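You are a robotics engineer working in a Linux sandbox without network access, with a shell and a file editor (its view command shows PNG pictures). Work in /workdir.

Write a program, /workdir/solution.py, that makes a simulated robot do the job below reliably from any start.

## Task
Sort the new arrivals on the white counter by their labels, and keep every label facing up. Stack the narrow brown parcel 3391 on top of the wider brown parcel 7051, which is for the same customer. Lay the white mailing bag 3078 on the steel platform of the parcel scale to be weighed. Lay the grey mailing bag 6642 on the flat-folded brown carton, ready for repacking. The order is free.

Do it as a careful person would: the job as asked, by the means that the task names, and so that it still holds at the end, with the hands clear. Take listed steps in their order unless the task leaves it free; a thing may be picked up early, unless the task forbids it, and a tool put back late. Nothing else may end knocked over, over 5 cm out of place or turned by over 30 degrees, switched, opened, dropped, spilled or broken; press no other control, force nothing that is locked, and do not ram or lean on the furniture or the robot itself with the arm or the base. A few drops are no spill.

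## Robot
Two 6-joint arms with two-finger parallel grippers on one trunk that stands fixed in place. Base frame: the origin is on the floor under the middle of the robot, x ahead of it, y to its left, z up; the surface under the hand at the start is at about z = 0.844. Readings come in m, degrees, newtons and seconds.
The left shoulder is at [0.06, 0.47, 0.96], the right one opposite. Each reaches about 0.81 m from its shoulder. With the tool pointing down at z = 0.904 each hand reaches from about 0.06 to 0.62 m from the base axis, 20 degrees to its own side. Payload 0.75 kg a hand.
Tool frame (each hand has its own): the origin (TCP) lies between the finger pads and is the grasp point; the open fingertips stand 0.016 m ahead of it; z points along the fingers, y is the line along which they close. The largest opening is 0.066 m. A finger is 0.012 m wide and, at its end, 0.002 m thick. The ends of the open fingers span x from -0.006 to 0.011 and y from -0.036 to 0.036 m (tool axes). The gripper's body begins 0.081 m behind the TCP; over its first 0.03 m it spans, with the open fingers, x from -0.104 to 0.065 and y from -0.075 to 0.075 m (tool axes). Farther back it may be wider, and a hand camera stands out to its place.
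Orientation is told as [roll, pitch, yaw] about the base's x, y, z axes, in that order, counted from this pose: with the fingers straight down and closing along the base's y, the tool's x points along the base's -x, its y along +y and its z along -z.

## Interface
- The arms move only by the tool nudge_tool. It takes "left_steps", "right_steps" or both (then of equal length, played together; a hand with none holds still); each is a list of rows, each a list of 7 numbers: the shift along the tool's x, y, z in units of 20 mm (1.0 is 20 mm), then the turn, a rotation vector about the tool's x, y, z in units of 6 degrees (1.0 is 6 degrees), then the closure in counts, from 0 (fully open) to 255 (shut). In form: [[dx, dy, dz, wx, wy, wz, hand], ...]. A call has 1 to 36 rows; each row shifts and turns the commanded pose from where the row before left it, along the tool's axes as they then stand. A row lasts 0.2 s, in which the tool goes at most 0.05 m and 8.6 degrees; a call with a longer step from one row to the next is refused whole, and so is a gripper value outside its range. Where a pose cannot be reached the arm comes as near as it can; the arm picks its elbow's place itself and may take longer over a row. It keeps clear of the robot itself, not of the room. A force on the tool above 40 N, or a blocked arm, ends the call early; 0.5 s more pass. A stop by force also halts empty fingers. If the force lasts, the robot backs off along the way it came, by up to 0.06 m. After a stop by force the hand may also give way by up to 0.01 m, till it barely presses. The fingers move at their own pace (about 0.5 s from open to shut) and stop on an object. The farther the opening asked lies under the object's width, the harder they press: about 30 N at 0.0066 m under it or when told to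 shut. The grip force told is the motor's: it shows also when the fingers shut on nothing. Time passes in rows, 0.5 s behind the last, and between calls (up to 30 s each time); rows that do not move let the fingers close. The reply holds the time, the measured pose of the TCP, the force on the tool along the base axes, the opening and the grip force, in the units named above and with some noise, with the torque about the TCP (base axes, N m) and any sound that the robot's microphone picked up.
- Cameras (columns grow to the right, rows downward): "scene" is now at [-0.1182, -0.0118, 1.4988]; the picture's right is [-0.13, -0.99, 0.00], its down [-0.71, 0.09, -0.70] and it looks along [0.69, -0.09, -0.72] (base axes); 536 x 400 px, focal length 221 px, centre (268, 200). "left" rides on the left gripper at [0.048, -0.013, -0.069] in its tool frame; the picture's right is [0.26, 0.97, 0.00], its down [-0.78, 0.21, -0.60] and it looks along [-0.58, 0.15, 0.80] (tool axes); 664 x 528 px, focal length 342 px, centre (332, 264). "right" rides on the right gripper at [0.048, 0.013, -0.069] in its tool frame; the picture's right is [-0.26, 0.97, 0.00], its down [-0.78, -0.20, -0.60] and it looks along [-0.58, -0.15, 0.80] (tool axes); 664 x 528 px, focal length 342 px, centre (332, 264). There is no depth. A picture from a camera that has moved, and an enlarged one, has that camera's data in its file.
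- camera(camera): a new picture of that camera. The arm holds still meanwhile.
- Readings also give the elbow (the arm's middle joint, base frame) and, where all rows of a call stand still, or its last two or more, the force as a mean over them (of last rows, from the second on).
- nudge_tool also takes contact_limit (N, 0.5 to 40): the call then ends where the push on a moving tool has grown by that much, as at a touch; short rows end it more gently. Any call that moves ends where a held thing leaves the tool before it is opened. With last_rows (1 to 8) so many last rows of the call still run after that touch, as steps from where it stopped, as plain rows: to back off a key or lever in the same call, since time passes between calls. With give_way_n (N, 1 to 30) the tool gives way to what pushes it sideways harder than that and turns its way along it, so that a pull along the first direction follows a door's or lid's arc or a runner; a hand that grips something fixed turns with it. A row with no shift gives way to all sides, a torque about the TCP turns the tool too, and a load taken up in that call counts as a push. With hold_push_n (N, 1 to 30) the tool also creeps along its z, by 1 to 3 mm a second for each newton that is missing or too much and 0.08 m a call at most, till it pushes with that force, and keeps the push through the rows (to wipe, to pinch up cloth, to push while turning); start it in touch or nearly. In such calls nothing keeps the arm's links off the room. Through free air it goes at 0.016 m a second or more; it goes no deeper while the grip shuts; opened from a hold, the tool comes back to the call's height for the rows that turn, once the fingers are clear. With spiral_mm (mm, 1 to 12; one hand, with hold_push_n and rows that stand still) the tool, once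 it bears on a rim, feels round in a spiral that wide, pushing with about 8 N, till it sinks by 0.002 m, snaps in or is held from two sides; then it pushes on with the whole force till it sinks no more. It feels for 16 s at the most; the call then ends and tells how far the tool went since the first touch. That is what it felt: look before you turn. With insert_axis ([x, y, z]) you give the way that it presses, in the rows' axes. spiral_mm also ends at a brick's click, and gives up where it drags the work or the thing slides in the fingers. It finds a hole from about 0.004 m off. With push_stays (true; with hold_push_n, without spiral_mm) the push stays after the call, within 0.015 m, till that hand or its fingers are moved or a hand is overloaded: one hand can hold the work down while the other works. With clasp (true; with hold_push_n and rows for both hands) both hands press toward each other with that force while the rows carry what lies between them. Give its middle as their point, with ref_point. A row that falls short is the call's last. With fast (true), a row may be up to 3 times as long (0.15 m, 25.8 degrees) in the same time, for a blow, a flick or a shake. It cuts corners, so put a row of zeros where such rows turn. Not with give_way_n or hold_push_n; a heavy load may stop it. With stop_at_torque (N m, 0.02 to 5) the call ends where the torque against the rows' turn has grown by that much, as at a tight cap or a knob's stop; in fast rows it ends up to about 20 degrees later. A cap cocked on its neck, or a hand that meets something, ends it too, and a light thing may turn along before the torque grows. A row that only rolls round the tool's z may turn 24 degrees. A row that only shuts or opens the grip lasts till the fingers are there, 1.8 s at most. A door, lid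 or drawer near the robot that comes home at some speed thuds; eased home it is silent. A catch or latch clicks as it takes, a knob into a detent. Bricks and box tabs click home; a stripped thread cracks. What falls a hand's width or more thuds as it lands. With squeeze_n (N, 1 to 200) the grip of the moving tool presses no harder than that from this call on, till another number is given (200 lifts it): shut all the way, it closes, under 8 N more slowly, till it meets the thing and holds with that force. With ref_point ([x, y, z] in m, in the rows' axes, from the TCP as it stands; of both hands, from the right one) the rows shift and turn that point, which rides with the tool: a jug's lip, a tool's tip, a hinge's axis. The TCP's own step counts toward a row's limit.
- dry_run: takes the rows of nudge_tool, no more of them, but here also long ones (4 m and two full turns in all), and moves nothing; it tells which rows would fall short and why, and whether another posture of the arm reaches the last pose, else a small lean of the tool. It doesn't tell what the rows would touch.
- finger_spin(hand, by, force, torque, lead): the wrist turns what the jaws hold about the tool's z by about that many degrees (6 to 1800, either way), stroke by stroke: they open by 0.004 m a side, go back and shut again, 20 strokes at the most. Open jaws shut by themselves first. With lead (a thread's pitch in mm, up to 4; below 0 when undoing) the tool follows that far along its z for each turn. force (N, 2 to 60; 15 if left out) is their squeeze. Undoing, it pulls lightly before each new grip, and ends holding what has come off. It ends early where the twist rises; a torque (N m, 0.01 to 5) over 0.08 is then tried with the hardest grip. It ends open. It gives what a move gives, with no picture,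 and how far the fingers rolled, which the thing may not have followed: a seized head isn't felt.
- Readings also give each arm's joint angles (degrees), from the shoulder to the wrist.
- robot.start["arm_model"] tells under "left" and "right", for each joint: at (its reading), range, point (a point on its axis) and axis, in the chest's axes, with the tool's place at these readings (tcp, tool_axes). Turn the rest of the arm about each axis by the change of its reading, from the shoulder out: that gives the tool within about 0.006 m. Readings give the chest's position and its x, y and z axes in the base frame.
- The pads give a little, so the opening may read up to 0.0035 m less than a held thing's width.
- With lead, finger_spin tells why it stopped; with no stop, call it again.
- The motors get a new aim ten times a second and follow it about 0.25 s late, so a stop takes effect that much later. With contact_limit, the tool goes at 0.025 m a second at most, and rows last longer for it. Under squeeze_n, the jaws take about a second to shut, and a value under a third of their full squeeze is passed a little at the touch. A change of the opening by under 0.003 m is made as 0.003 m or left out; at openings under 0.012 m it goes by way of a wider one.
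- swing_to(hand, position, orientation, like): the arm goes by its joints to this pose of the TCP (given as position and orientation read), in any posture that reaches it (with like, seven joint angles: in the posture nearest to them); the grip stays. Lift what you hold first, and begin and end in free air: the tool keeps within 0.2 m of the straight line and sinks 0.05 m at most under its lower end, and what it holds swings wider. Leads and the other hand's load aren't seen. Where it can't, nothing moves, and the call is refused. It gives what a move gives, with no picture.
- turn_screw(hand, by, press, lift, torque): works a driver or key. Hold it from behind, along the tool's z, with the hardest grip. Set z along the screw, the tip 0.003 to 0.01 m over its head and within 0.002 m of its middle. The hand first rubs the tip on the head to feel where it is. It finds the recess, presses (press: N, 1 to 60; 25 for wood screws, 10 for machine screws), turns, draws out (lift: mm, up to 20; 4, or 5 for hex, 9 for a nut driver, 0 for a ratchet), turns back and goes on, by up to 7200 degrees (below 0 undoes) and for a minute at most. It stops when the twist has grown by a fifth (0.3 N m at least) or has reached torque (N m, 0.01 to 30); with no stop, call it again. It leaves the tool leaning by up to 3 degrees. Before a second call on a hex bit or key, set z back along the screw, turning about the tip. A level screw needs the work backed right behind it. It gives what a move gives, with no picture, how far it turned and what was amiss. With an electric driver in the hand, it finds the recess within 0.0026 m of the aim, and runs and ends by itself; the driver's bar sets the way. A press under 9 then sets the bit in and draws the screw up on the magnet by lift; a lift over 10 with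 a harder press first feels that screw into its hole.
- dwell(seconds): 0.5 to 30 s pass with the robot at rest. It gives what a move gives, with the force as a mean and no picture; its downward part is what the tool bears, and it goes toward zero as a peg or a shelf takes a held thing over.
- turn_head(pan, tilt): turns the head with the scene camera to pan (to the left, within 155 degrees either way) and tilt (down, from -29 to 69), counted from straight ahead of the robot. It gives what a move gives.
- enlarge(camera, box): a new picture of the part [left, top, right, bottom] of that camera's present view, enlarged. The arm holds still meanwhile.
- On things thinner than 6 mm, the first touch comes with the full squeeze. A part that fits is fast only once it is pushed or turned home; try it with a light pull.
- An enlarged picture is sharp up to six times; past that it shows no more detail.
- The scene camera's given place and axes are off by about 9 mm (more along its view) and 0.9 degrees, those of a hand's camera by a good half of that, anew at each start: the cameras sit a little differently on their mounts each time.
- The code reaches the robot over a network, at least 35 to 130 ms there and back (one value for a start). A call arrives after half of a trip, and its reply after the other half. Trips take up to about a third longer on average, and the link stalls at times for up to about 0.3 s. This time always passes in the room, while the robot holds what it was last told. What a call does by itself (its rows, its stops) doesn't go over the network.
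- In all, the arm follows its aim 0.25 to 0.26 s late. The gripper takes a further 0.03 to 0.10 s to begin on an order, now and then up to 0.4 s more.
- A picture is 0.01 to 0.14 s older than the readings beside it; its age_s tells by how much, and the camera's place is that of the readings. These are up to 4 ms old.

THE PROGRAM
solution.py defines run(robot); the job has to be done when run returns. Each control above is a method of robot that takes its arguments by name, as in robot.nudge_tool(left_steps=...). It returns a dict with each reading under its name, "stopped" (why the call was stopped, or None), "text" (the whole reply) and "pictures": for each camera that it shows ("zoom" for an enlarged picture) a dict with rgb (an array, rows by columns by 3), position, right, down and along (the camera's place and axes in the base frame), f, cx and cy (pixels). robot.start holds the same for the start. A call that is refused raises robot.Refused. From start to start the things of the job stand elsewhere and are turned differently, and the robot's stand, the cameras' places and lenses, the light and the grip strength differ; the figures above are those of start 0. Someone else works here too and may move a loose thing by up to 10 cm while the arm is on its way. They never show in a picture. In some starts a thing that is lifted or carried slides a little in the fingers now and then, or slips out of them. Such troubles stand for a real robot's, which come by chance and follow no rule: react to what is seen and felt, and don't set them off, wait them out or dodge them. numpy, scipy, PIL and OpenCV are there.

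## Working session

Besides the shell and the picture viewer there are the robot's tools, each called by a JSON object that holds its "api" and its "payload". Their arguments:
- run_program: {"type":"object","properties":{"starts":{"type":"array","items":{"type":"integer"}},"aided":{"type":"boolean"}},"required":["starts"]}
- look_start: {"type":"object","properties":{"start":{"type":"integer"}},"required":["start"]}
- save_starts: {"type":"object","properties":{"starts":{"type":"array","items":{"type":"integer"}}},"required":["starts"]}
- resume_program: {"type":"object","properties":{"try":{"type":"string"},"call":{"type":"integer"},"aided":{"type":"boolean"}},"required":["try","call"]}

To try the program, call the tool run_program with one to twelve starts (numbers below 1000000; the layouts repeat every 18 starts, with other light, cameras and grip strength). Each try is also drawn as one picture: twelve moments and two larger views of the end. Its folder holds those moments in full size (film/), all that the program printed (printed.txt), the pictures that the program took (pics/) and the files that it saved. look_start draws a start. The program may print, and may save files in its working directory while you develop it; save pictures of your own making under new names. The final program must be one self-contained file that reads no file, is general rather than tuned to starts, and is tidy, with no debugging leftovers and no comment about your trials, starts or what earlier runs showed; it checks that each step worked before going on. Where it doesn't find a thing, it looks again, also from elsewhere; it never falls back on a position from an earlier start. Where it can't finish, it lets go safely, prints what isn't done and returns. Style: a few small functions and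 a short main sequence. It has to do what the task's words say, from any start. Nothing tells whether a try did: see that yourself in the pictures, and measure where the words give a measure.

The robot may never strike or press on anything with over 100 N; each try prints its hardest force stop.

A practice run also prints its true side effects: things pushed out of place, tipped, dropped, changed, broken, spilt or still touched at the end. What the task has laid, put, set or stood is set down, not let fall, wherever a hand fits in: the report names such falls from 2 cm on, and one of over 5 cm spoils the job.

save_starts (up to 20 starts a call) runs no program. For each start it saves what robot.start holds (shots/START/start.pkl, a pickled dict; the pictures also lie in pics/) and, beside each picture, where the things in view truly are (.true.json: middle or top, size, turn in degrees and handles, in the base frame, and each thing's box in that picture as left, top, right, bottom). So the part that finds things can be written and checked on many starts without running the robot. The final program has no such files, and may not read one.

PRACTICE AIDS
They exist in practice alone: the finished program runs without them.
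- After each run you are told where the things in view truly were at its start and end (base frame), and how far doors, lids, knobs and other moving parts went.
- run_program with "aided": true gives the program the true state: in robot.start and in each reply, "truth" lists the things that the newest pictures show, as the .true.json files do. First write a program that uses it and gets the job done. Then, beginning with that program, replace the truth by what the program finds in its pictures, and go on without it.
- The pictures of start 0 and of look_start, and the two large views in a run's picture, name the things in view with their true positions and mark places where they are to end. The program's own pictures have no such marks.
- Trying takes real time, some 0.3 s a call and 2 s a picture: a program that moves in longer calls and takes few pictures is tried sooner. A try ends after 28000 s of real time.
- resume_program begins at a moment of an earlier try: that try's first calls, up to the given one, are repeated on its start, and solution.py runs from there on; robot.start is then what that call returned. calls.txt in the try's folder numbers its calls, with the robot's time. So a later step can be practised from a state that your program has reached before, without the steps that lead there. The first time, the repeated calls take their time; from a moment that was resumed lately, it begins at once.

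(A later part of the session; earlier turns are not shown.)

View /workdir/v/m.png

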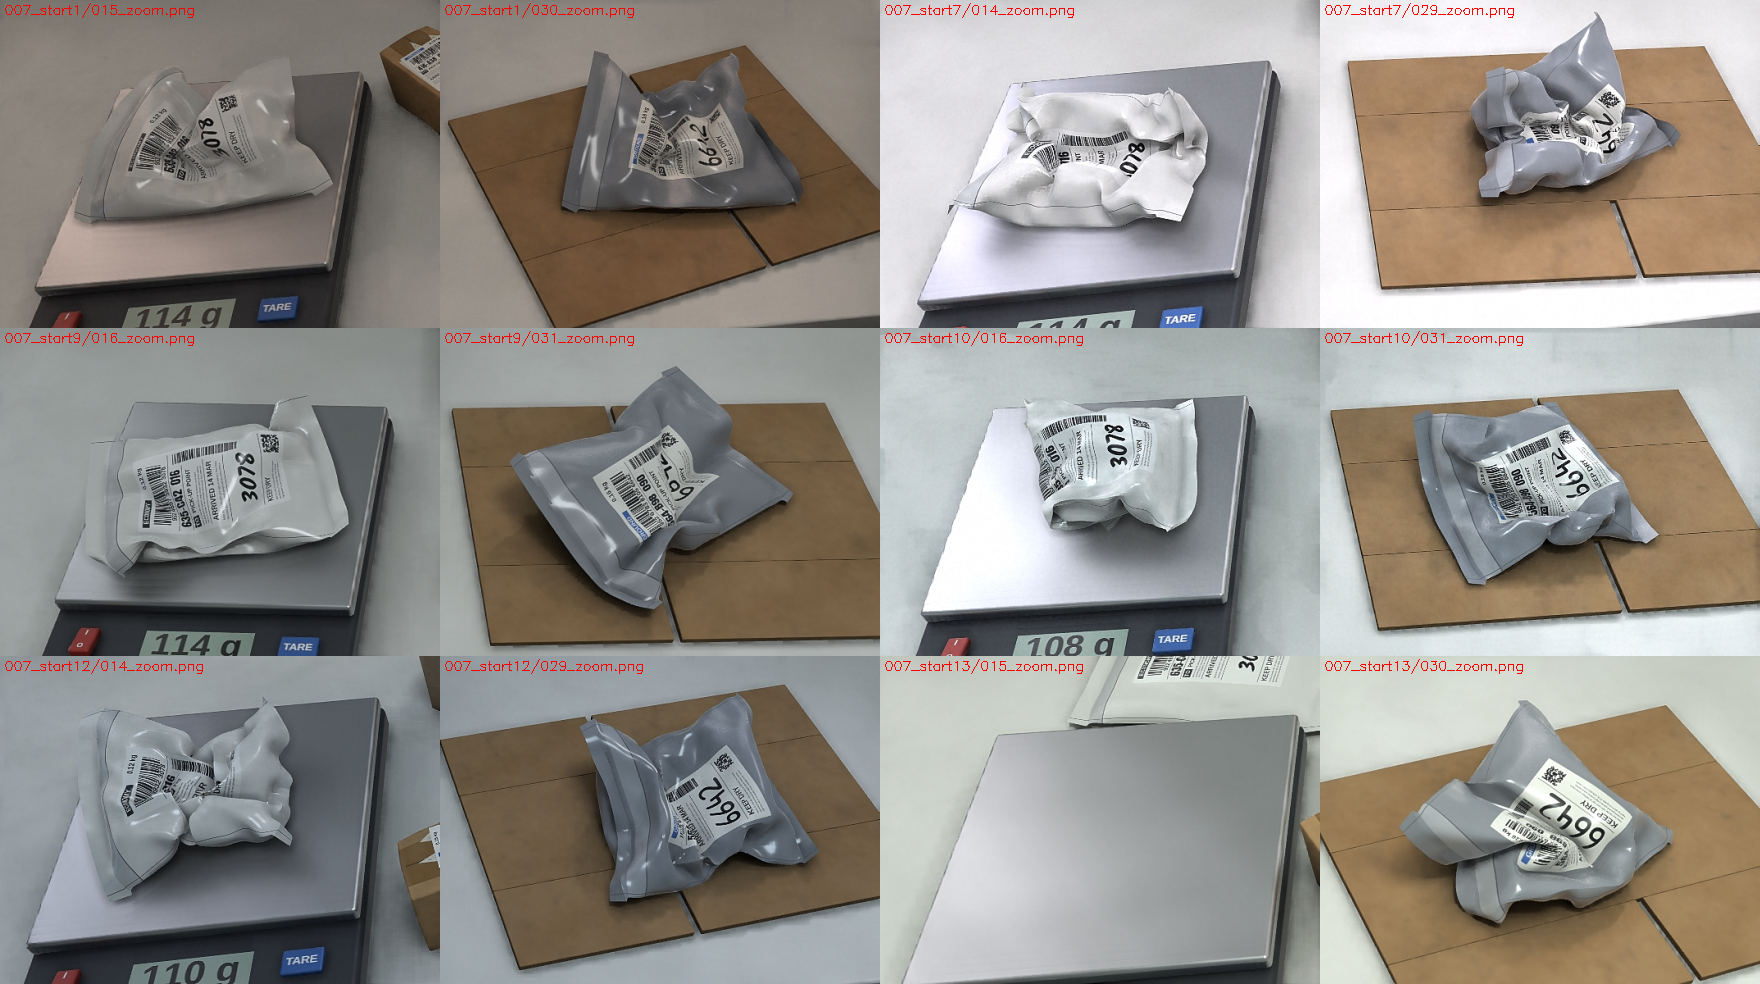

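```bash
cd /workdir && ls && cat dev.py
```

```text
dev.py
lib.py
mk.sh
mont.py
p1.py
p2.py
p3.py
p3b.py
p4.py
p5.py
pics
runs
shots
solution.py
start0
t1.py
t2.py
t3.py
t4.py
t5.py
t6.py
tv.py
v
vis0.py
vision.py
"""Sort the parcels and mailing bags on the counter, keeping their labels up."""
from collections import namedtuple

import cv2
import numpy as np
from scipy.optimize import differential_evolution
from scipy.spatial.transform import Rotation
def log(*a):  #D
    with open('log.txt', 'a') as f: print(*[np.round(x, 4).tolist() if isinstance(x, (np.ndarray, float)) else x for x in a], file=f)  #D

UP = np.array([0.0, 0.0, 1.0])
COUNTER = 0.844
PLATFORM = COUNTER + 0.044

# Length, width and height; the label's size, place on the top and turn.
Box = namedtuple("Box", "size label")
NARROW = Box((0.164, 0.0595, 0.074), ((0.0877, 0.0506), (0.0146, 0.0004), -2.9))
WIDE = Box((0.199, 0.139, 0.094), ((0.13, 0.075), (-0.004, 0.021), -1.5))
CARTON = Box((0.36, 0.26, 0.006), None)

# The middle of a thing's top, and the heading of its long side in degrees.
Place = namedtuple("Place", "point yaw")

SHOULDERS = {"left": np.array([0.06, 0.47, 0.96]), "right": np.array([0.06, -0.47, 0.96])}
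FINGERS_DOWN = np.diag([-1.0, 1.0, -1.0])
UPPER_ARM, FOREARM, HAND, REACH = 0.306, 0.3, 0.2, 0.594
# Outline of an open fingertip in tool axes, beginning at its inner corner.
FINGERTIP = np.array([[0.006, 0.034, 0.016], [-0.004, 0.034, 0.016], [0.0, 0.046, 0.0], [0.0108, 0.0395, -0.0027]])
# The narrow parcel is gripped this far under its top and this far short of its middle.
GRIP_DEPTH, GRIP_SHORT = 0.018, 0.022


class Setback(Exception):
    """A step did not work; the job has to be looked at afresh."""


# ---------------------------------------------------------------- geometry

def turned(roll, pitch, yaw):
    return Rotation.from_euler("xyz", np.stack([roll, pitch, yaw], axis=-1), degrees=True).as_matrix()


def direction(heading):
    return turned(0, 0, heading)[:, 0]


def bearing(vector):
    return np.degrees(np.arctan2(vector[1], vector[0]))


def wrapped(angle, period=360):
    return (angle + period / 2) % period - period / 2


def apart(a, b):
    return np.hypot(*(a - b)[:2])


def wrist(side, point, axes):
    """The wrist's place, counted from the shoulder."""
    return point - HAND * axes[:, 2] - SHOULDERS[side]


def reachable(side, point, axes):
    """The point, drawn level toward the shoulder as far as the arm's length demands."""
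    arm = wrist(side, point, axes)
    excess = np.hypot(*arm[:2]) - np.sqrt(REACH ** 2 - arm[2] ** 2)
    return point - max(excess, 0.0) * direction(bearing(arm))


def awkwardness(side, point, axes):
    """A cost for poses that are out of reach, or have the wrist nearly straight or fully bent."""
    arm = wrist(side, point, axes)
    span = min(np.linalg.norm(arm), REACH)
    droop = np.arccos((FOREARM ** 2 + span ** 2 - UPPER_ARM ** 2) / (2 * FOREARM * span))
    slope = np.arctan2(arm[2], np.hypot(*arm[:2])) - droop
    bend = np.degrees(np.arccos((direction(bearing(arm)) * np.cos(slope) + UP * np.sin(slope)) @ axes[:, 2]))
    return 100 * (np.linalg.norm(arm) - span) + max(25 - bend, bend - 100, 0) / 12


# ---------------------------------------------------------------- seeing

def disc(width):
    return cv2.getStructuringElement(cv2.MORPH_ELLIPSE, (width, width))


class View:
    """A picture with its geometry; shift corrects the camera's given place."""

    def __init__(self, picture, shift=0.0):
        self.eye = np.array(picture["position"]) + shift
        self.axes = np.array([picture["right"], picture["down"], picture["along"]])
        self.f, self.centre = picture["f"], np.array([picture["cx"], picture["cy"]])
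        self.rgb = cv2.GaussianBlur(picture["rgb"].astype(np.float32), (0, 0), 0.8) + 15
        self.grey = self.rgb.mean(axis=2)
        # Warmth is 0 on white and grey, over 0.2 on card, and unknown on black things such as the arms.
        self.warmth = np.log(self.rgb[..., 0] / self.rgb[..., 2])
        self.warmth -= np.percentile(self.warmth[self.grey >= np.percentile(self.grey, 60)], 35)
        black = (self.grey < 0.38 * np.percentile(self.grey, 90)) & (self.warmth < 0.2)
        black = cv2.morphologyEx(np.uint8(black), cv2.MORPH_OPEN, disc(13))
        self.warmth[cv2.dilate(black, disc(5)) > 0] = np.nan

    def pixel(self, points):
        local = (points - self.eye) @ self.axes.T
        return self.centre + self.f * local[..., :2] / np.maximum(local[..., 2:], 1e-3)

    def ray(self, pixel):
        return np.append((pixel - self.centre) / self.f, 1.0) @ self.axes

    def at_height(self, point, z):
        """What lies at height z on the line of sight through a point."""
        return self.eye + (point - self.eye) * (z - self.eye[2]) / (point[2] - self.eye[2])

    def read(self, layer, points):
        """The layer's values where a table of points shows; NaN out of view."""
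        where = self.pixel(points).astype(np.float32)
        return cv2.remap(np.float32(layer), where, None, cv2.INTER_LINEAR, borderValue=np.nan)


def outline(size, middle=(0.0, 0.0), turn=0.0):
    """Points round a level rectangle, and the outward direction at each."""
    points, outward = [], []
    for axis, count in ((0, 4), (1, 8)):
        for sign in (-1, 1):
            for along in (np.arange(count) + 0.5) / count - 0.5:
                points.append(np.roll([sign / 2, along], axis) * size[:2])
                outward.append(np.roll([sign, 0.0], axis))
    level = turned(0, 0, turn)[:, :2].T
    return np.array(points) @ level + [*middle, 0.0], np.array(outward) @ level


def likeness(view, box, poses, gaps):
    """How well a box shows at each pose (middle of the top, roll, pitch, yaw), 1 at the most.

    It is browner inside its silhouette than outside, and browner round its label than on it.
    """
    axes = turned(*poses[:, 3:].T).transpose(0, 2, 1)
    points, outward = (part @ axes for part in outline(box.size))
    points += poses[:, None, :3]
    side_shows = ((view.eye - points) * outward).sum(axis=2, keepdims=True) > 0
    points -= side_shows * box.size[2] * axes[:, None, 2]
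    if box.label:
        rim, away = (part @ axes for part in outline(*box.label))
        points, outward = np.hstack([points, rim + poses[:, None, :3]]), np.hstack([outward, -away])
    steps = [view.read(view.warmth, points - gap * outward) - view.read(view.warmth, points + gap * outward)
             for gap in gaps]
    return np.tanh(np.nan_to_num(steps) / 0.2).mean(axis=(0, 2))


def fit(view, box, guess, spread, grain, batches=8):
    """The pose within guess +- spread at which a box shows best, and its likeness there."""
    guess, spread = np.array(guess, float), np.array(spread, float)

    def misfit(offsets, gaps=(grain, 3 * grain, 8 * grain)):
        return -likeness(view, box, guess + spread * offsets.T, gaps)

    trials = np.random.default_rng(0).uniform(-1, 1, (batches, 2000, 6))
    rough = np.concatenate([misfit(batch.T, [8 * grain]) for batch in trials])
    best = differential_evolution(misfit, [(-1, 1)] * 6, init=np.vstack(trials)[np.argsort(rough)[:60]], seed=0,
                                  strategy="randtobest1bin", recombination=0.9, maxiter=120, tol=0.001,
                                  vectorized=True, updating="deferred", polish=False)
    return guess + spread * best.x, -best.fun


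def search(view, box, top, slack, near=None):
    """The best level pose of a box with its top near a height, anywhere in reach or near a point."""
    middle, spread = ((0.54, 0.0), (0.34, 0.55)) if near is None else (near[:2], (0.13, 0.13))
    rough, _ = fit(view, box, [*middle, top, 0, 0, 0], [*spread, 0, 0, 0, 200], 0.002, 30)
    both_ways = [fit(view, box, rough + [0, 0, 0, 0, 0, flip], [0.06, 0.05, slack, 0, 0, 10], 0.0015, 4)
                 for flip in (0, 180)]
    return max(both_ways, key=lambda found: found[1])


def find_box(view, box, least, base=COUNTER, near=None):
    """The place of a box that stands on the given height, or None."""
    top = base + box.size[2]
    pose, score = search(view, box, top, 0.006, near)
    log('find_box', box.size[0], base, pose, score)  #D
    return Place(view.at_height(pose[:3], top), pose[5]) if score > least else None


def spots(view, mask, z):
    """The middles, at height z, of the patches in a mask."""
    _, _, stats, middles = cv2.connectedComponentsWithStats(cv2.morphologyEx(np.uint8(mask), cv2.MORPH_CLOSE, disc(7)))
    return [view.at_height(view.eye + view.ray(m), z) for m in middles[1:][stats[1:, cv2.CC_STAT_AREA] > 120]]


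def find_platform(view):
    """The scale's platform, which lies behind its red switch and its blue tare key; else None."""
    red = view.rgb[..., 0] > 1.75 * view.rgb[..., 1]
    blue = np.log(view.rgb[..., 2] / view.rgb[..., 0]) - np.log(np.median(view.rgb[..., 2] / view.rgb[..., 0])) > 0.4
    for switch in spots(view, red, PLATFORM - 0.01):
        for key in spots(view, blue, PLATFORM - 0.01):
            if abs(apart(switch, key) - 0.165) < 0.015:
                yaw = bearing(switch - key)
                log('keys', switch, key)  #D
                return Place((switch + key) / 2 + 0.145 * direction(yaw - 90) + 0.01 * UP, yaw)
    return None


def find_bags(view):
    """The places of the labels that face up on the white and on the grey bag."""
    x, y = np.mgrid[0.15:0.9:0.002, -0.7:0.7:0.002]
    plan = np.dstack([x, y, np.full_like(x, COUNTER + 0.025)])
    textured = cv2.cornerMinEigenVal(np.log(view.grey), 7) > 0.018 ** 2
    ink = view.grey < 0.78 * cv2.morphologyEx(view.grey, cv2.MORPH_CLOSE, disc(9))
    printed = np.uint8(view.read(textured & (cv2.dilate(np.uint8(ink), disc(11)) > 0), plan) > 0.5)
    printed = cv2.morphologyEx(cv2.morphologyEx(printed, cv2.MORPH_CLOSE, disc(13)), cv2.MORPH_OPEN, disc(15))
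    grey, warmth = view.read(view.grey, plan), view.read(view.warmth, plan)
    _, patches, stats, _ = cv2.connectedComponentsWithStats(printed)
    bags = {}
    for index in 1 + np.argsort(-stats[1:, cv2.CC_STAT_AREA]):
        label = patches == index
        ring = cv2.dilate(np.uint8(label), disc(27)) > cv2.dilate(np.uint8(label), disc(11))
        film = ring & (warmth < 0.17)
        if label.sum() > 300: log('  patch', plan[label].mean(0), label.sum(), film.sum() / ring.sum(), float(np.median(grey[film]) / np.nanpercentile(grey[label], 85)) if film.any() else 0)  #D
        if label.sum() < 700 or film.sum() < 0.7 * ring.sum():
            continue
        middle, (length, width), yaw = cv2.minAreaRect(np.float32(plan[label][:, :2]))
        colour = "white" if np.median(grey[film]) > 0.8 * np.nanpercentile(grey[label], 85) else "grey"
        bags.setdefault(colour, Place(np.append(middle, plan[0, 0, 2]), yaw + 90 * (width > length)))
    return bags


def stitch(tiles, f=900.0, size=(1600, 780)):
    """Join enlarged parts of one camera's view into one sharp picture."""
    cx, cy = size[0] / 2, size[1] / 2
    rgb = np.zeros((size[1], size[0], 3), np.uint8)
    for tile in tiles:
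        k = f / tile["f"]
        warp = np.array([[k, 0, cx - k * tile["cx"]], [0, k, cy - k * tile["cy"]]])
        cv2.warpAffine(tile["rgb"], warp, size, dst=rgb, borderMode=cv2.BORDER_TRANSPARENT)
    return dict(tiles[0], rgb=rgb, f=f, cx=cx, cy=cy)


def fingertip_error(view, brightest, point, axes):
    """How far a hand's camera sees the open fingertips from where they are, in the base frame."""
    grey = np.float32(np.clip(brightest, 70, 140))
    rays = []
    for sign in (-1, 1):
        corners = view.pixel(point + (FINGERTIP * [1, sign, 1]) @ axes.T)
        wedge = np.full((41, 41), 255, np.uint8)
        cv2.fillConvexPoly(wedge, cv2.convexHull(np.int32(16 * (corners - corners[0] + 20))), 0, cv2.LINE_AA, 4)
        left, top = np.int32(corners[0]) - 90
        match = cv2.matchTemplate(grey[top:top + 180, left:left + 180], np.float32(wedge), cv2.TM_CCOEFF)
        rays.append(view.ray(np.add(cv2.minMaxLoc(match)[3], (left + 20, top + 20))))
    depths = np.linalg.lstsq(np.column_stack([-rays[0], rays[1]]), 2 * FINGERTIP[0, 1] * axes[:, 1], rcond=None)[0]
    return view.eye + depths @ rays / 2 - point - axes @ (FINGERTIP[0] * [1, 0, 1])


class Head:
    """The scene camera."""

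    def __init__(self, robot):
        self.robot, self.shift, self.plain = robot, np.zeros(3), None

    def turn(self, pan, tilt):
        self.robot.turn_head(pan=pan, tilt=tilt)
        self.plain = View(self.robot.camera(camera="scene")["pictures"]["scene"])

    def tile(self, pixel):
        half = self.plain.f * np.array([0.28, 0.209])
        pixel = np.clip(pixel, half, 2 * self.plain.centre - half)
        box = [int(edge) for edge in (*(pixel - half), *(pixel + half))]
        return self.robot.enlarge(camera="scene", box=box)["pictures"]["zoom"]

    def glance(self, point):
        log('glance', self.shift)  #D
        return View(self.tile(self.plain.pixel(point - self.shift)), self.shift)

    def panorama(self):
        """A sharp view of the counter, with the camera's distance corrected by the carton's known size."""
        picture = stitch([self.tile(self.plain.centre + self.plain.f * np.array([u, v]))
                          for v in (-0.2, 0.2) for u in (-0.53, 0, 0.53)])
        top = COUNTER + CARTON.size[2]
        pose, score = search(View(picture, self.shift), CARTON, top, 0.04)
        if score > 0.6:
            self.shift = self.shift + self.plain.axes[2] * (top - pose[2]) / self.plain.axes[2, 2]
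        log('panorama', pose, score, self.shift)  #D
        return View(picture, self.shift)


def find_things(view):
    wide = find_box(view, WIDE, 0.3)
    narrow = find_box(view, NARROW, 0.5)
    if wide and not narrow:
        narrow = find_box(view, NARROW, 0.4, wide.point[2], wide.point)
    return {"narrow": narrow, "wide": wide, "carton": find_box(view, CARTON, 0.5),
            "platform": find_platform(view), "white": None, "grey": None, **find_bags(view)}


def survey(head):
    """Where the things are; what does not show is looked for with the head turned."""
    things = {}
    for pan, tilt in ((0, 47), (20, 44), (-20, 44)):
        head.turn(pan, tilt)
        things = {name: things.get(name) or place for name, place in find_things(head.panorama()).items()}
        if all(things.values()):
            break
    for k, v in things.items(): log('THING', k, *(v or [None]))  #D
    return things


# ---------------------------------------------------------------- moving

class Arm:
    """One arm: aim and aim_axes are its commanded pose, point and axes the measured one."""

    def __init__(self, robot, side):
        self.robot, self.side, self.closure = robot, side, 0
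        self.note(robot.start)
        self.aim, self.aim_axes = self.point, self.axes
        self.brightest = robot.start["pictures"][side]["rgb"].mean(axis=2)

    def note(self, reply):
        self.point = np.array(reply[f"{self.side}_position"])
        self.axes = turned(*reply[f"{self.side}_orientation"]) @ FINGERS_DOWN
        self.gap = reply[f"{self.side}_finger_gap"]

    def play(self, rows, **options):
        for first in range(0, len(rows), 36):
            steps = [[*map(float, row), self.closure] for row in rows[first:first + 36]]
            reply = self.robot.nudge_tool(**{f"{self.side}_steps": steps}, **options)
            self.note(reply)
            log(' ', self.side[0], reply['time_s'], 'aim', self.aim, 'err', np.round((self.point - self.aim) * 1000, 1), np.round(Rotation.from_matrix(self.axes @ self.aim_axes.T).as_rotvec(degrees=True), 1), 'F', reply[self.side + '_force'], 'gap', self.gap, reply[self.side + '_gripper_force'], 'q', [round(q) for q in reply[self.side + '_joint angles']], reply['stopped'] or '', [(k, v) for k, v in reply.items() if 'reach' in k or 'sound' in k or 'micro' in k or 'hear' in k] or '')  #D
            if reply["stopped"] or any("out of reach" in key for key in reply):
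                self.aim, self.aim_axes = self.point, self.axes
            if reply["stopped"]:
                raise Setback(reply["stopped"])

    def move(self, point, axes=None, step=0.028):
        """Command a straight move, bent where it would leave the arm's reach."""
        turn = Rotation.from_matrix(self.aim_axes.T @ (self.aim_axes if axes is None else axes)).as_rotvec()
        count = 1 + int(max(np.linalg.norm(point - self.aim) / step, np.degrees(np.linalg.norm(turn)) / 5.5))
        rows = []
        for goal in np.linspace(self.aim, point, count + 1)[1:]:
            ahead = self.aim_axes @ Rotation.from_rotvec(turn / count).as_matrix()
            goal = reachable(self.side, goal, ahead)
            rows.append([*((goal - self.aim) @ self.aim_axes / 0.02), *(np.degrees(turn) / count / 6)])
            self.aim, self.aim_axes = goal, ahead
        self.play(rows)

    def trim(self, point, axes, tolerance, tries=4):
        """Take out what sag and friction leave between the measured pose and the wanted one."""
        for _ in range(tries):
            error = reachable(self.side, point, axes) - self.point
            if np.linalg.norm(error) < tolerance:
                break
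            self.move(self.aim + 0.8 * error, axes, 0.015)

    def go(self, point, axes=None, tolerance=0.006):
        self.move(point, axes)
        self.trim(point, self.aim_axes, tolerance)

    def grip(self, closure, squeeze=200):
        self.closure = closure
        self.play([np.zeros(6)] * 3, squeeze_n=squeeze)

    def touch_down(self, lowest, press):
        """Sink in small steps till the last `press` metres of them have hardly moved the hand."""
        heights, span = [self.point[2]], round(press / 0.004)
        while self.aim[2] > lowest:
            self.move(self.aim - 0.004 * UP)
            heights.append(self.point[2])
            if len(heights) > span and heights[-1 - span] - heights[-1] < 0.35 * press:
                return True
        return False

    def park(self):
        self.move(np.array([0.27, SHOULDERS[self.side][1], 1.12]), FINGERS_DOWN)

    def look(self):
        """The view of the hand's camera, placed by where the open fingertips show in it."""
        picture = self.robot.camera(camera=self.side)["pictures"][self.side]
        self.brightest = np.maximum(self.brightest, picture["rgb"].mean(axis=2))
        error = fingertip_error(View(picture), self.brightest, self.point, self.axes)
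        log('look', self.axes.T @ error * 1000)  #D
        return View(picture, -error)


# ---------------------------------------------------------------- the parcel

def leaning(heading, lean):
    """Tool axes with the fingers closing across a heading and leaning toward it."""
    return turned(0, -lean, heading) @ FINGERS_DOWN


def grip_point(top, heading):
    return top - GRIP_DEPTH * UP - GRIP_SHORT * direction(heading)


def stacking_pose(side, lean, wide):
    """Cost and heading of the best way to hold the narrow parcel over the wide one."""
    ways = []
    for heading in bearing(wide.point - SHOULDERS[side]) + np.arange(-60, 61, 4):
        over = grip_point(wide.point + (NARROW.size[2] + 0.03) * UP, heading)
        askew = abs(wrapped(heading - wide.yaw, 180))
        ways.append((awkwardness(side, over, leaning(heading, lean)) + askew / 120, heading))
    return min(ways)


def plan_stacking(narrow, wide):
    """The arm, heading and lean that suit both the picking and the stacking."""
    plans = []
    for side, shoulder in SHOULDERS.items():
        for lean in range(20, 51, 5):
            stacking = stacking_pose(side, lean, wide)[0]
            for heading in (narrow.yaw, narrow.yaw + 180):
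                twist = abs(wrapped(heading - bearing(narrow.point - shoulder)))
                picking = awkwardness(side, grip_point(narrow.point, heading) + 0.05 * UP, leaning(heading, lean))
                plans.append((stacking + 2 * picking + abs(lean - 30) / 40 + (twist / 100) ** 4, side, heading, lean))
    log('plan', min(plans))  #D
    return min(plans)[1:]


def line_up(arm, narrow, heading, lean):
    """Steer the open fingers by the hand's camera till they stand astride the parcel, just over it.

    Each correction ends in the same straight descent, so that friction bears the same way as on the way in.
    """
    pose = np.array([*narrow.point, 0, 0, narrow.yaw])
    facing = wrapped(heading - narrow.yaw)
    axes = leaning(heading, lean)
    aim = grip_point(narrow.point, heading) + 0.09 * UP - 0.02 * direction(heading)
    spread, grain = [0.04, 0.04, 0.02, 7, 7, 10], 0.0006
    for attempt in range(9):
        arm.move(aim + (0.035 if attempt else 0.08) * UP, axes)
        arm.move(aim, step=0.012)
        pose, score = fit(arm.look(), NARROW, pose, spread, grain)
        point = grip_point(pose[:3], pose[5] + facing)
        error = point + (GRIP_DEPTH + (0.024 if attempt else 0.036)) * UP - arm.point
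        along, across, _ = error @ turned(0, 0, pose[5] + facing)
        log('servo', pose, score, 'error', np.array([along, across, error[2]]) * 1000)  #D
        if score < 0.3:
            raise Setback("the narrow parcel is not under the hand")
        if attempt > 1 and abs(across) < 0.0007 and abs(along) < 0.006 and error[2] > -0.008:
            return point, pose
        if attempt < 2:
            axes = turned(*np.clip(pose[3:5], -5, 5), pose[5]) @ leaning(facing, lean)
        aim = arm.aim + error
        spread, grain = [0.015, 0.015, 0.012, 5, 5, 5], 0.0004
    raise Setback("the fingers would not line up with the narrow parcel")


def pick_parcel(arm, point):
    depth = arm.point[2] - point[2]
    arm.move(arm.aim - depth / 2 * UP, step=0.006)
    if arm.point[2] > point[2] + depth / 2 + 0.005:
        raise Setback("a finger landed on the narrow parcel")
    arm.move(arm.aim - (arm.point[2] - point[2]) * UP, step=0.006)
    arm.grip(255, 20)
    if not 0.05 < arm.gap < 0.064:
        raise Setback("the fingers did not shut on the narrow parcel")


def stack_parcel(arms, head, things):
    narrow, wide = things["narrow"], things["wide"]
    side, heading, lean = plan_stacking(narrow, wide)
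    arm = arms[side]
    point, pose = line_up(arm, narrow, heading, lean)
    pick_parcel(arm, point)
    seen_off = (pose[:3] - narrow.point) * [1, 1, 0]
    head.shift = head.shift + seen_off
    wide = Place(wide.point + seen_off, wide.yaw)
    heading = pose[5] + wrapped(heading - narrow.yaw)
    # The hold: where the TCP is and how the tool stands, told from the middle of the parcel's top.
    offset = (arm.point - pose[:3]) @ turned(0, 0, heading)
    hold = turned(0, 0, -heading) @ arm.aim_axes
    rise = wide.point[2] + NARROW.size[2] - narrow.point[2]
    height = arm.point[2] + rise
    arm.move(arm.aim + 0.04 * UP, step=0.01)
    arm.go(np.array([*arm.point[:2], height + 0.035]))
    for _ in range(3):
        yaw = turned(0, 0, stacking_pose(side, lean, wide)[1])
        goal = np.array([*(wide.point + yaw @ offset)[:2], height])
        arm.move(goal + 0.03 * UP + (arm.aim[2] - arm.point[2]) * UP, yaw @ hold, 0.02)
        arm.trim(goal + 0.03 * UP, yaw @ hold, 0.005)
        seen = find_box(head.glance(wide.point), WIDE, 0.2, near=wide.point)
        if not seen or apart(seen.point, wide.point) < 0.015:
            break
        wide = seen
    arm.move(goal + 0.014 * UP, step=0.008)
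    arm.touch_down(height - 0.04, 0.008)
    arm.grip(0)
    arm.move(arm.aim + 0.07 * UP - 0.02 * yaw[:, 0], step=0.012)


# ---------------------------------------------------------------- the bags

def pinching_axes(side, point, yaw):
    """Tool axes that close across a bag's long side, leaning along it no more than the reach demands."""
    outward = bearing(point - SHOULDERS[side])
    heading = outward + wrapped(yaw - outward, 180)
    return min((leaning(heading, lean) for lean in range(0, 50, 2)),
               key=lambda axes: max(np.linalg.norm(wrist(side, point, axes)), REACH - 0.014))


def lay_bag(arms, head, colour, bag, target, refind):
    side = "left" if bag.point[1] + target.point[1] > 0 else "right"
    arm = arms[side]
    for _ in range(3):
        axes = pinching_axes(side, bag.point + 0.02 * UP, bag.yaw)
        arm.move(bag.point + 0.11 * UP, axes)
        arm.go(bag.point + 0.04 * UP)
        seen = find_bags(head.glance(bag.point)).get(colour)
        log('bag seen', *(seen or [None]))  #D
        if not seen or apart(seen.point, bag.point) < 0.025:
            break
        bag = seen
        arm.move(arm.aim + 0.07 * UP)
    arm.move(bag.point, step=0.01)
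    arm.touch_down(COUNTER - 0.012, 0.012)
    arm.grip(255)
    high = max(bag.point[2], target.point[2]) + 0.1
    arm.move(np.array([*arm.aim[:2], high + 0.01]), step=0.02)
    for _ in range(3):
        twist = np.clip(wrapped(target.yaw - bag.yaw, 180), -30, 30)
        arm.move(np.array([*target.point[:2], high]), turned(0, 0, twist) @ axes, 0.025)
        seen = refind(head.glance(target.point))
        log('target seen', *(seen or [None]))  #D
        if not seen or apart(seen.point, target.point) < 0.015:
            break
        target = seen
    arm.move(target.point + 0.035 * UP, step=0.012)
    arm.touch_down(target.point[2] - 0.01, 0.008)
    arm.grip(0)
    arm.move(arm.aim + 0.13 * UP)


# ---------------------------------------------------------------- the job

def lies_on(thing, support, tolerance):
    return bool(thing and support) and apart(thing.point, support.point) < tolerance


def run(robot):
    arms = {side: Arm(robot, side) for side in SHOULDERS}
    head = Head(robot)
    for arm in arms.values():
        arm.park()
    things = survey(head)
    for job in (lambda: stack_parcel(arms, head, things),
                lambda: lay_bag(arms, head, "white", things["white"], things["platform"], find_platform),
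                lambda: lay_bag(arms, head, "grey", things["grey"], things["carton"],
                                lambda view: find_box(view, CARTON, 0.3, near=things["carton"].point))):
        try:
            job()
        except Setback as why:
            print(why)
            for arm in arms.values():
                arm.grip(0)
                arm.move(arm.aim + 0.1 * UP)
        for arm in arms.values():
            arm.park()
        things = survey(head)
```

```bash
cd /workdir && cat p2.py; cat p4.py; cat p5.py; cat mont.py; cat t6.py; ls runs
```

```text
def finish(robot,st,A,g,name):
    A.go(A.p+[0,0,0.13],step=0.03)
    A.go([0.3,0.55*np.sign(g[1]),1.1],rot([0,0,0]),step=0.045)
    r=zoom(robot,st,g,w=110)
    o=min(thing(r,'mailing bag'),key=lambda o:np.linalg.norm(np.array(o['centre'])-g))
    c=np.array(o['corners']);print('RES',A.side,name,'off',np.round(np.array(o['centre'])-g,3),'top',round(o['top_z']-g[2],3),'area',round(cv2.contourArea(np.float32(c[:,:2])),4))
def pinch(robot,st,A,c,g,y,gap,off,name):
    c=np.array([c[0]+off,c[1],0.86]);R=lean(A.side,c+Z*0.03,y)
    A.go(c+[-0.04,0,0.1],R,step=0.04,g=cnt(gap))
    A.go(c+Z*0.03,step=0.02);A.go(c-Z*0.012,step=0.008);A.go(A.p,g=255)
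    h=g[2]-0.844
    A.go(c+[-0.04,0,0.11+h],step=0.02)
    A.go(g+[off,0,0.12],step=0.025)
    A.go(g+[off,0,0.012],step=0.012)
    A.go(A.p,g=0)
    finish(robot,st,A,g,name)
def edge(robot,st,A,c,g,out,gap,lift,tilt,name):
    e=np.array([c[0]-0.076-out+gap/2,c[1],0.86]);y=[1 if A.side=='left' else -1,0,0]
    R=lean(A.side,e+Z*0.05,y,base=np.array([np.tan(np.radians(tilt)),0,0]))
    e=e-R[:,2]*0.016-Z*0.016+Z*gap/2*np.sin(np.radians(tilt))
    A.go(e+[-0.03,0,0.12],R,step=0.04,g=cnt(gap))
    A.go(e+Z*0.06,step=0.02);A.go(e+Z*0.0,step=0.01);A.go(A.p,g=255)
    top=g[2]+0.016+lift
    settle(A,[e[0],e[1],top],step=0.015)
    A.go([g[0]-0.055,g[1],A.p[2]-0.01],step=0.015)
    A.go([g[0]-0.065,g[1],g[2]+0.028],step=0.012)
    A.go(A.p,g=cnt(0.05))
    finish(robot,st,A,g,name)
def run(robot):
    st={'last':robot.start}
    L=Arm(robot,'left',st);R=Arm(robot,'right',st)
    b=sorted(thing(robot.start,'mailing bag'),key=lambda o:o['centre'][1])
    g,w=np.array(b[0]['centre']),np.array(b[1]['centre'])
    ca=np.array(thing(robot.start,'flat-folded carton')[0]['centre'])+Z*0.003;pl=np.array(thing(robot.start,'scale platform')[0]['top'])
    k=round(ca[0]*1000)
    for A,c,t in ((L,w,pl),(R,g,ca)):
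        y=[1 if A.side=='left' else -1,0,0]
        if k==396:pinch(robot,st,A,c,t,y,0.066,0,'P short 66')
        if k==392:pinch(robot,st,A,c,t,[0,1,0],0.066,0,'P long 66')
        if k==412:pinch(robot,st,A,c,t,y,0.05,-0.035,'P short 50 near')
        if k==400:edge(robot,st,A,c,t,0.012,0.04,0.03,0,'E 40 lift3')
        if k==427:edge(robot,st,A,c,t,0.012,0.04,0.06,0,'E 40 lift6')
        if k==417:edge(robot,st,A,c,t,0.012,0.055,0.045,12,'E 55 lift4.5 tilt12')
def run(robot):
    arms = {side: Arm(robot, side) for side in SHOULDERS}
    head = Head(robot)
    for arm in arms.values():
        arm.park()
    things = survey(head)
    narrow, wide = things["narrow"], things["wide"]
    side, heading, lean = plan_stacking(narrow, wide)
    arm = arms[side]
    point, pose = line_up(arm, narrow, heading, lean)
    facing = wrapped(heading - narrow.yaw)
    sh = -fingertip_error(View(robot.camera(camera=side)['pictures'][side]), arm.brightest, arm.point, arm.axes) @ arm.axes
    def chk(name):
        v=View(robot.camera(camera=side)['pictures'][side], arm.axes@sh)
        p,sc=fit(v,NARROW,pose,[0.01,0.01,0.008,4,4,4],0.0004)
        log('CHK',name,side,lean,round(facing),p,sc,(grip_point(p[:3],p[5]+facing)+GRIP_DEPTH*UP-arm.point)@turned(0,0,p[5]+facing)*1000,arm.gap)
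    chk('hover')
    arm.move(arm.aim-(arm.point[2]-pose[2]-0.008)*UP,step=0.005);chk('in')
    arm.grip(255,10);chk('shut')
    arm.grip(0);chk('open')
    arm.move(arm.aim+0.08*UP)
def run(robot):
    s=robot.start
    side=min(SHOULDERS,key=lambda a:s[a+'_position'][2]);other=[a for a in SHOULDERS if a!=side][0]
    arm=Arm.__new__(Arm);arm.robot,arm.side,arm.closure=robot,side,0;arm.note(s);arm.aim,arm.aim_axes=arm.point,arm.axes
    o=Arm.__new__(Arm);o.robot,o.side,o.closure=robot,other,0;o.note(s);o.aim,o.aim_axes=o.point,o.axes
    def ft(n):
        r=robot.dwell(seconds=1);log(n,r[side+'_position'],r[side+'_force'],r[side+'_ft_torque'],r[side+'_finger_gap'])
    ft('a')
    v=View(robot.camera(camera='scene')['pictures']['scene']);u=v.pixel(arm.point-0.03*arm.axes[:,2])
    robot.enlarge(camera='scene',box=[int(u[0]-45),int(u[1]-33),int(u[0]+45),int(u[1]+33)])
    sg=1 if other=='left' else -1
    hd=bearing(arm.point-np.array([0.3,0.3*sg,0]))
    o.move(arm.point-0.03*arm.axes[:,2]*[1,1,0]-0.13*direction(hd)+0.02*UP,leaning(hd,45))
    robot.camera(camera=other)
    arm.move(arm.aim-0.012*UP,step=0.004);ft('b');robot.camera(camera=other);robot.camera(camera=side)
import sys,cv2,numpy as np
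out=sys.argv[1];cols=int(sys.argv[2]);W=int(sys.argv[3]);fs=sys.argv[4:]
ims=[]
i0=cv2.imread(fs[0]);H=int(W*i0.shape[0]/i0.shape[1])
for f in fs:
    im=cv2.imread(f)
    s=min(W/im.shape[1],H/im.shape[0]);im=cv2.resize(im,None,fx=s,fy=s,interpolation=cv2.INTER_AREA if s<1 else cv2.INTER_CUBIC)
    c=np.zeros((H,W,3),np.uint8);c[:im.shape[0],:im.shape[1]]=im[:H,:W]
    cv2.putText(c,'/'.join(f.split('/')[-3::2]) if f.count('/')>=2 else f,(4,14),0,0.45,(0,0,255),1);ims.append(c)
while len(ims)%cols:ims.append(ims[0]*0)
cv2.imwrite(out,np.vstack([np.hstack(ims[i:i+cols]) for i in range(0,len(ims),cols)]))
import pickle,sys,glob,json
import dev
from dev import *
from vis0 import pic
dev.log=lambda *a:None
for k in range(9):
    D=pickle.load(open(f'runs/008_start{k}/data.pkl','rb'))
    class R:
        i=0
        def turn_head(s,**k):pass
        def camera(s,**k):return D['scene']
        def enlarge(s,**k):s.i+=1;return D['tile%d'%((s.i-1)%6)]
    h=Head(R());th=survey(h);T=D['scene']['truth']
    n,w=sorted([o for o in T if o['name']=='parcel'],key=lambda o:o['size'][0]);c=[o for o in T if 'carton' in o['name']][0]
    g,wh=sorted([o for o in T if o['name']=='mailing bag'],key=lambda o:o['centre'][1]);p=[o for o in T if 'platform' in o['name']][0]
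    tr=dict(narrow=n['centre'],wide=w['centre'],carton=c['centre'],platform=p['top'],white=wh['centre'],grey=g['centre'])
    print(k,*[f"{a} {np.round((th[a].point-tr[a])[:2]*1000)} {th[a].yaw:.0f}" if th[a] else a+' NONE' for a in tr])
for k in range(18):
    T=json.load(open(glob.glob(f'shots/{k}/pics/*scene*.true.json')[0]))
    T=T['things'] if isinstance(T,dict) else T
    n,w=sorted([o for o in T if o['name']=='parcel'],key=lambda o:o['size'][0])
    N=Place(np.array([*n['centre'][:2],0.918]),n['yaw']+90);W=Place(np.array([*w['centre'][:2],0.938]),w['yaw']+90)
    side,hd,lean=plan_stacking(N,W);c,hp=stacking_pose(side,lean,W)
    over=grip_point(W.point+0.104*UP,hp)
    print(k,side,round(wrapped(hd)),lean,'twist',round(wrapped(hd-bearing(N.point-SHOULDERS[side]))),'pick',round(awkwardness(side,grip_point(N.point,hd)+0.05*UP,leaning(hd,lean)),2),'place',round(hp),round(wrapped(hp-W.yaw,180)),round(np.linalg.norm(wrist(side,over,leaning(hp,lean))),3))
002_start0
003_start0
004_start1
005_start1
005_start12
005_start7
006_start1
006_start12
006_start7
007_start1
007_start10
007_start12
007_start13
007_start7
007_start9
008_start0
008_start1
008_start2
008_start3
008_start4
008_start5
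008_start6
008_start7
008_start8
009_start7
010_start0
010_start2
010_start3
010_start4
010_start5
010_start7
011_start0
011_start2
011_start3
011_start7
012_start7
013_start2
```

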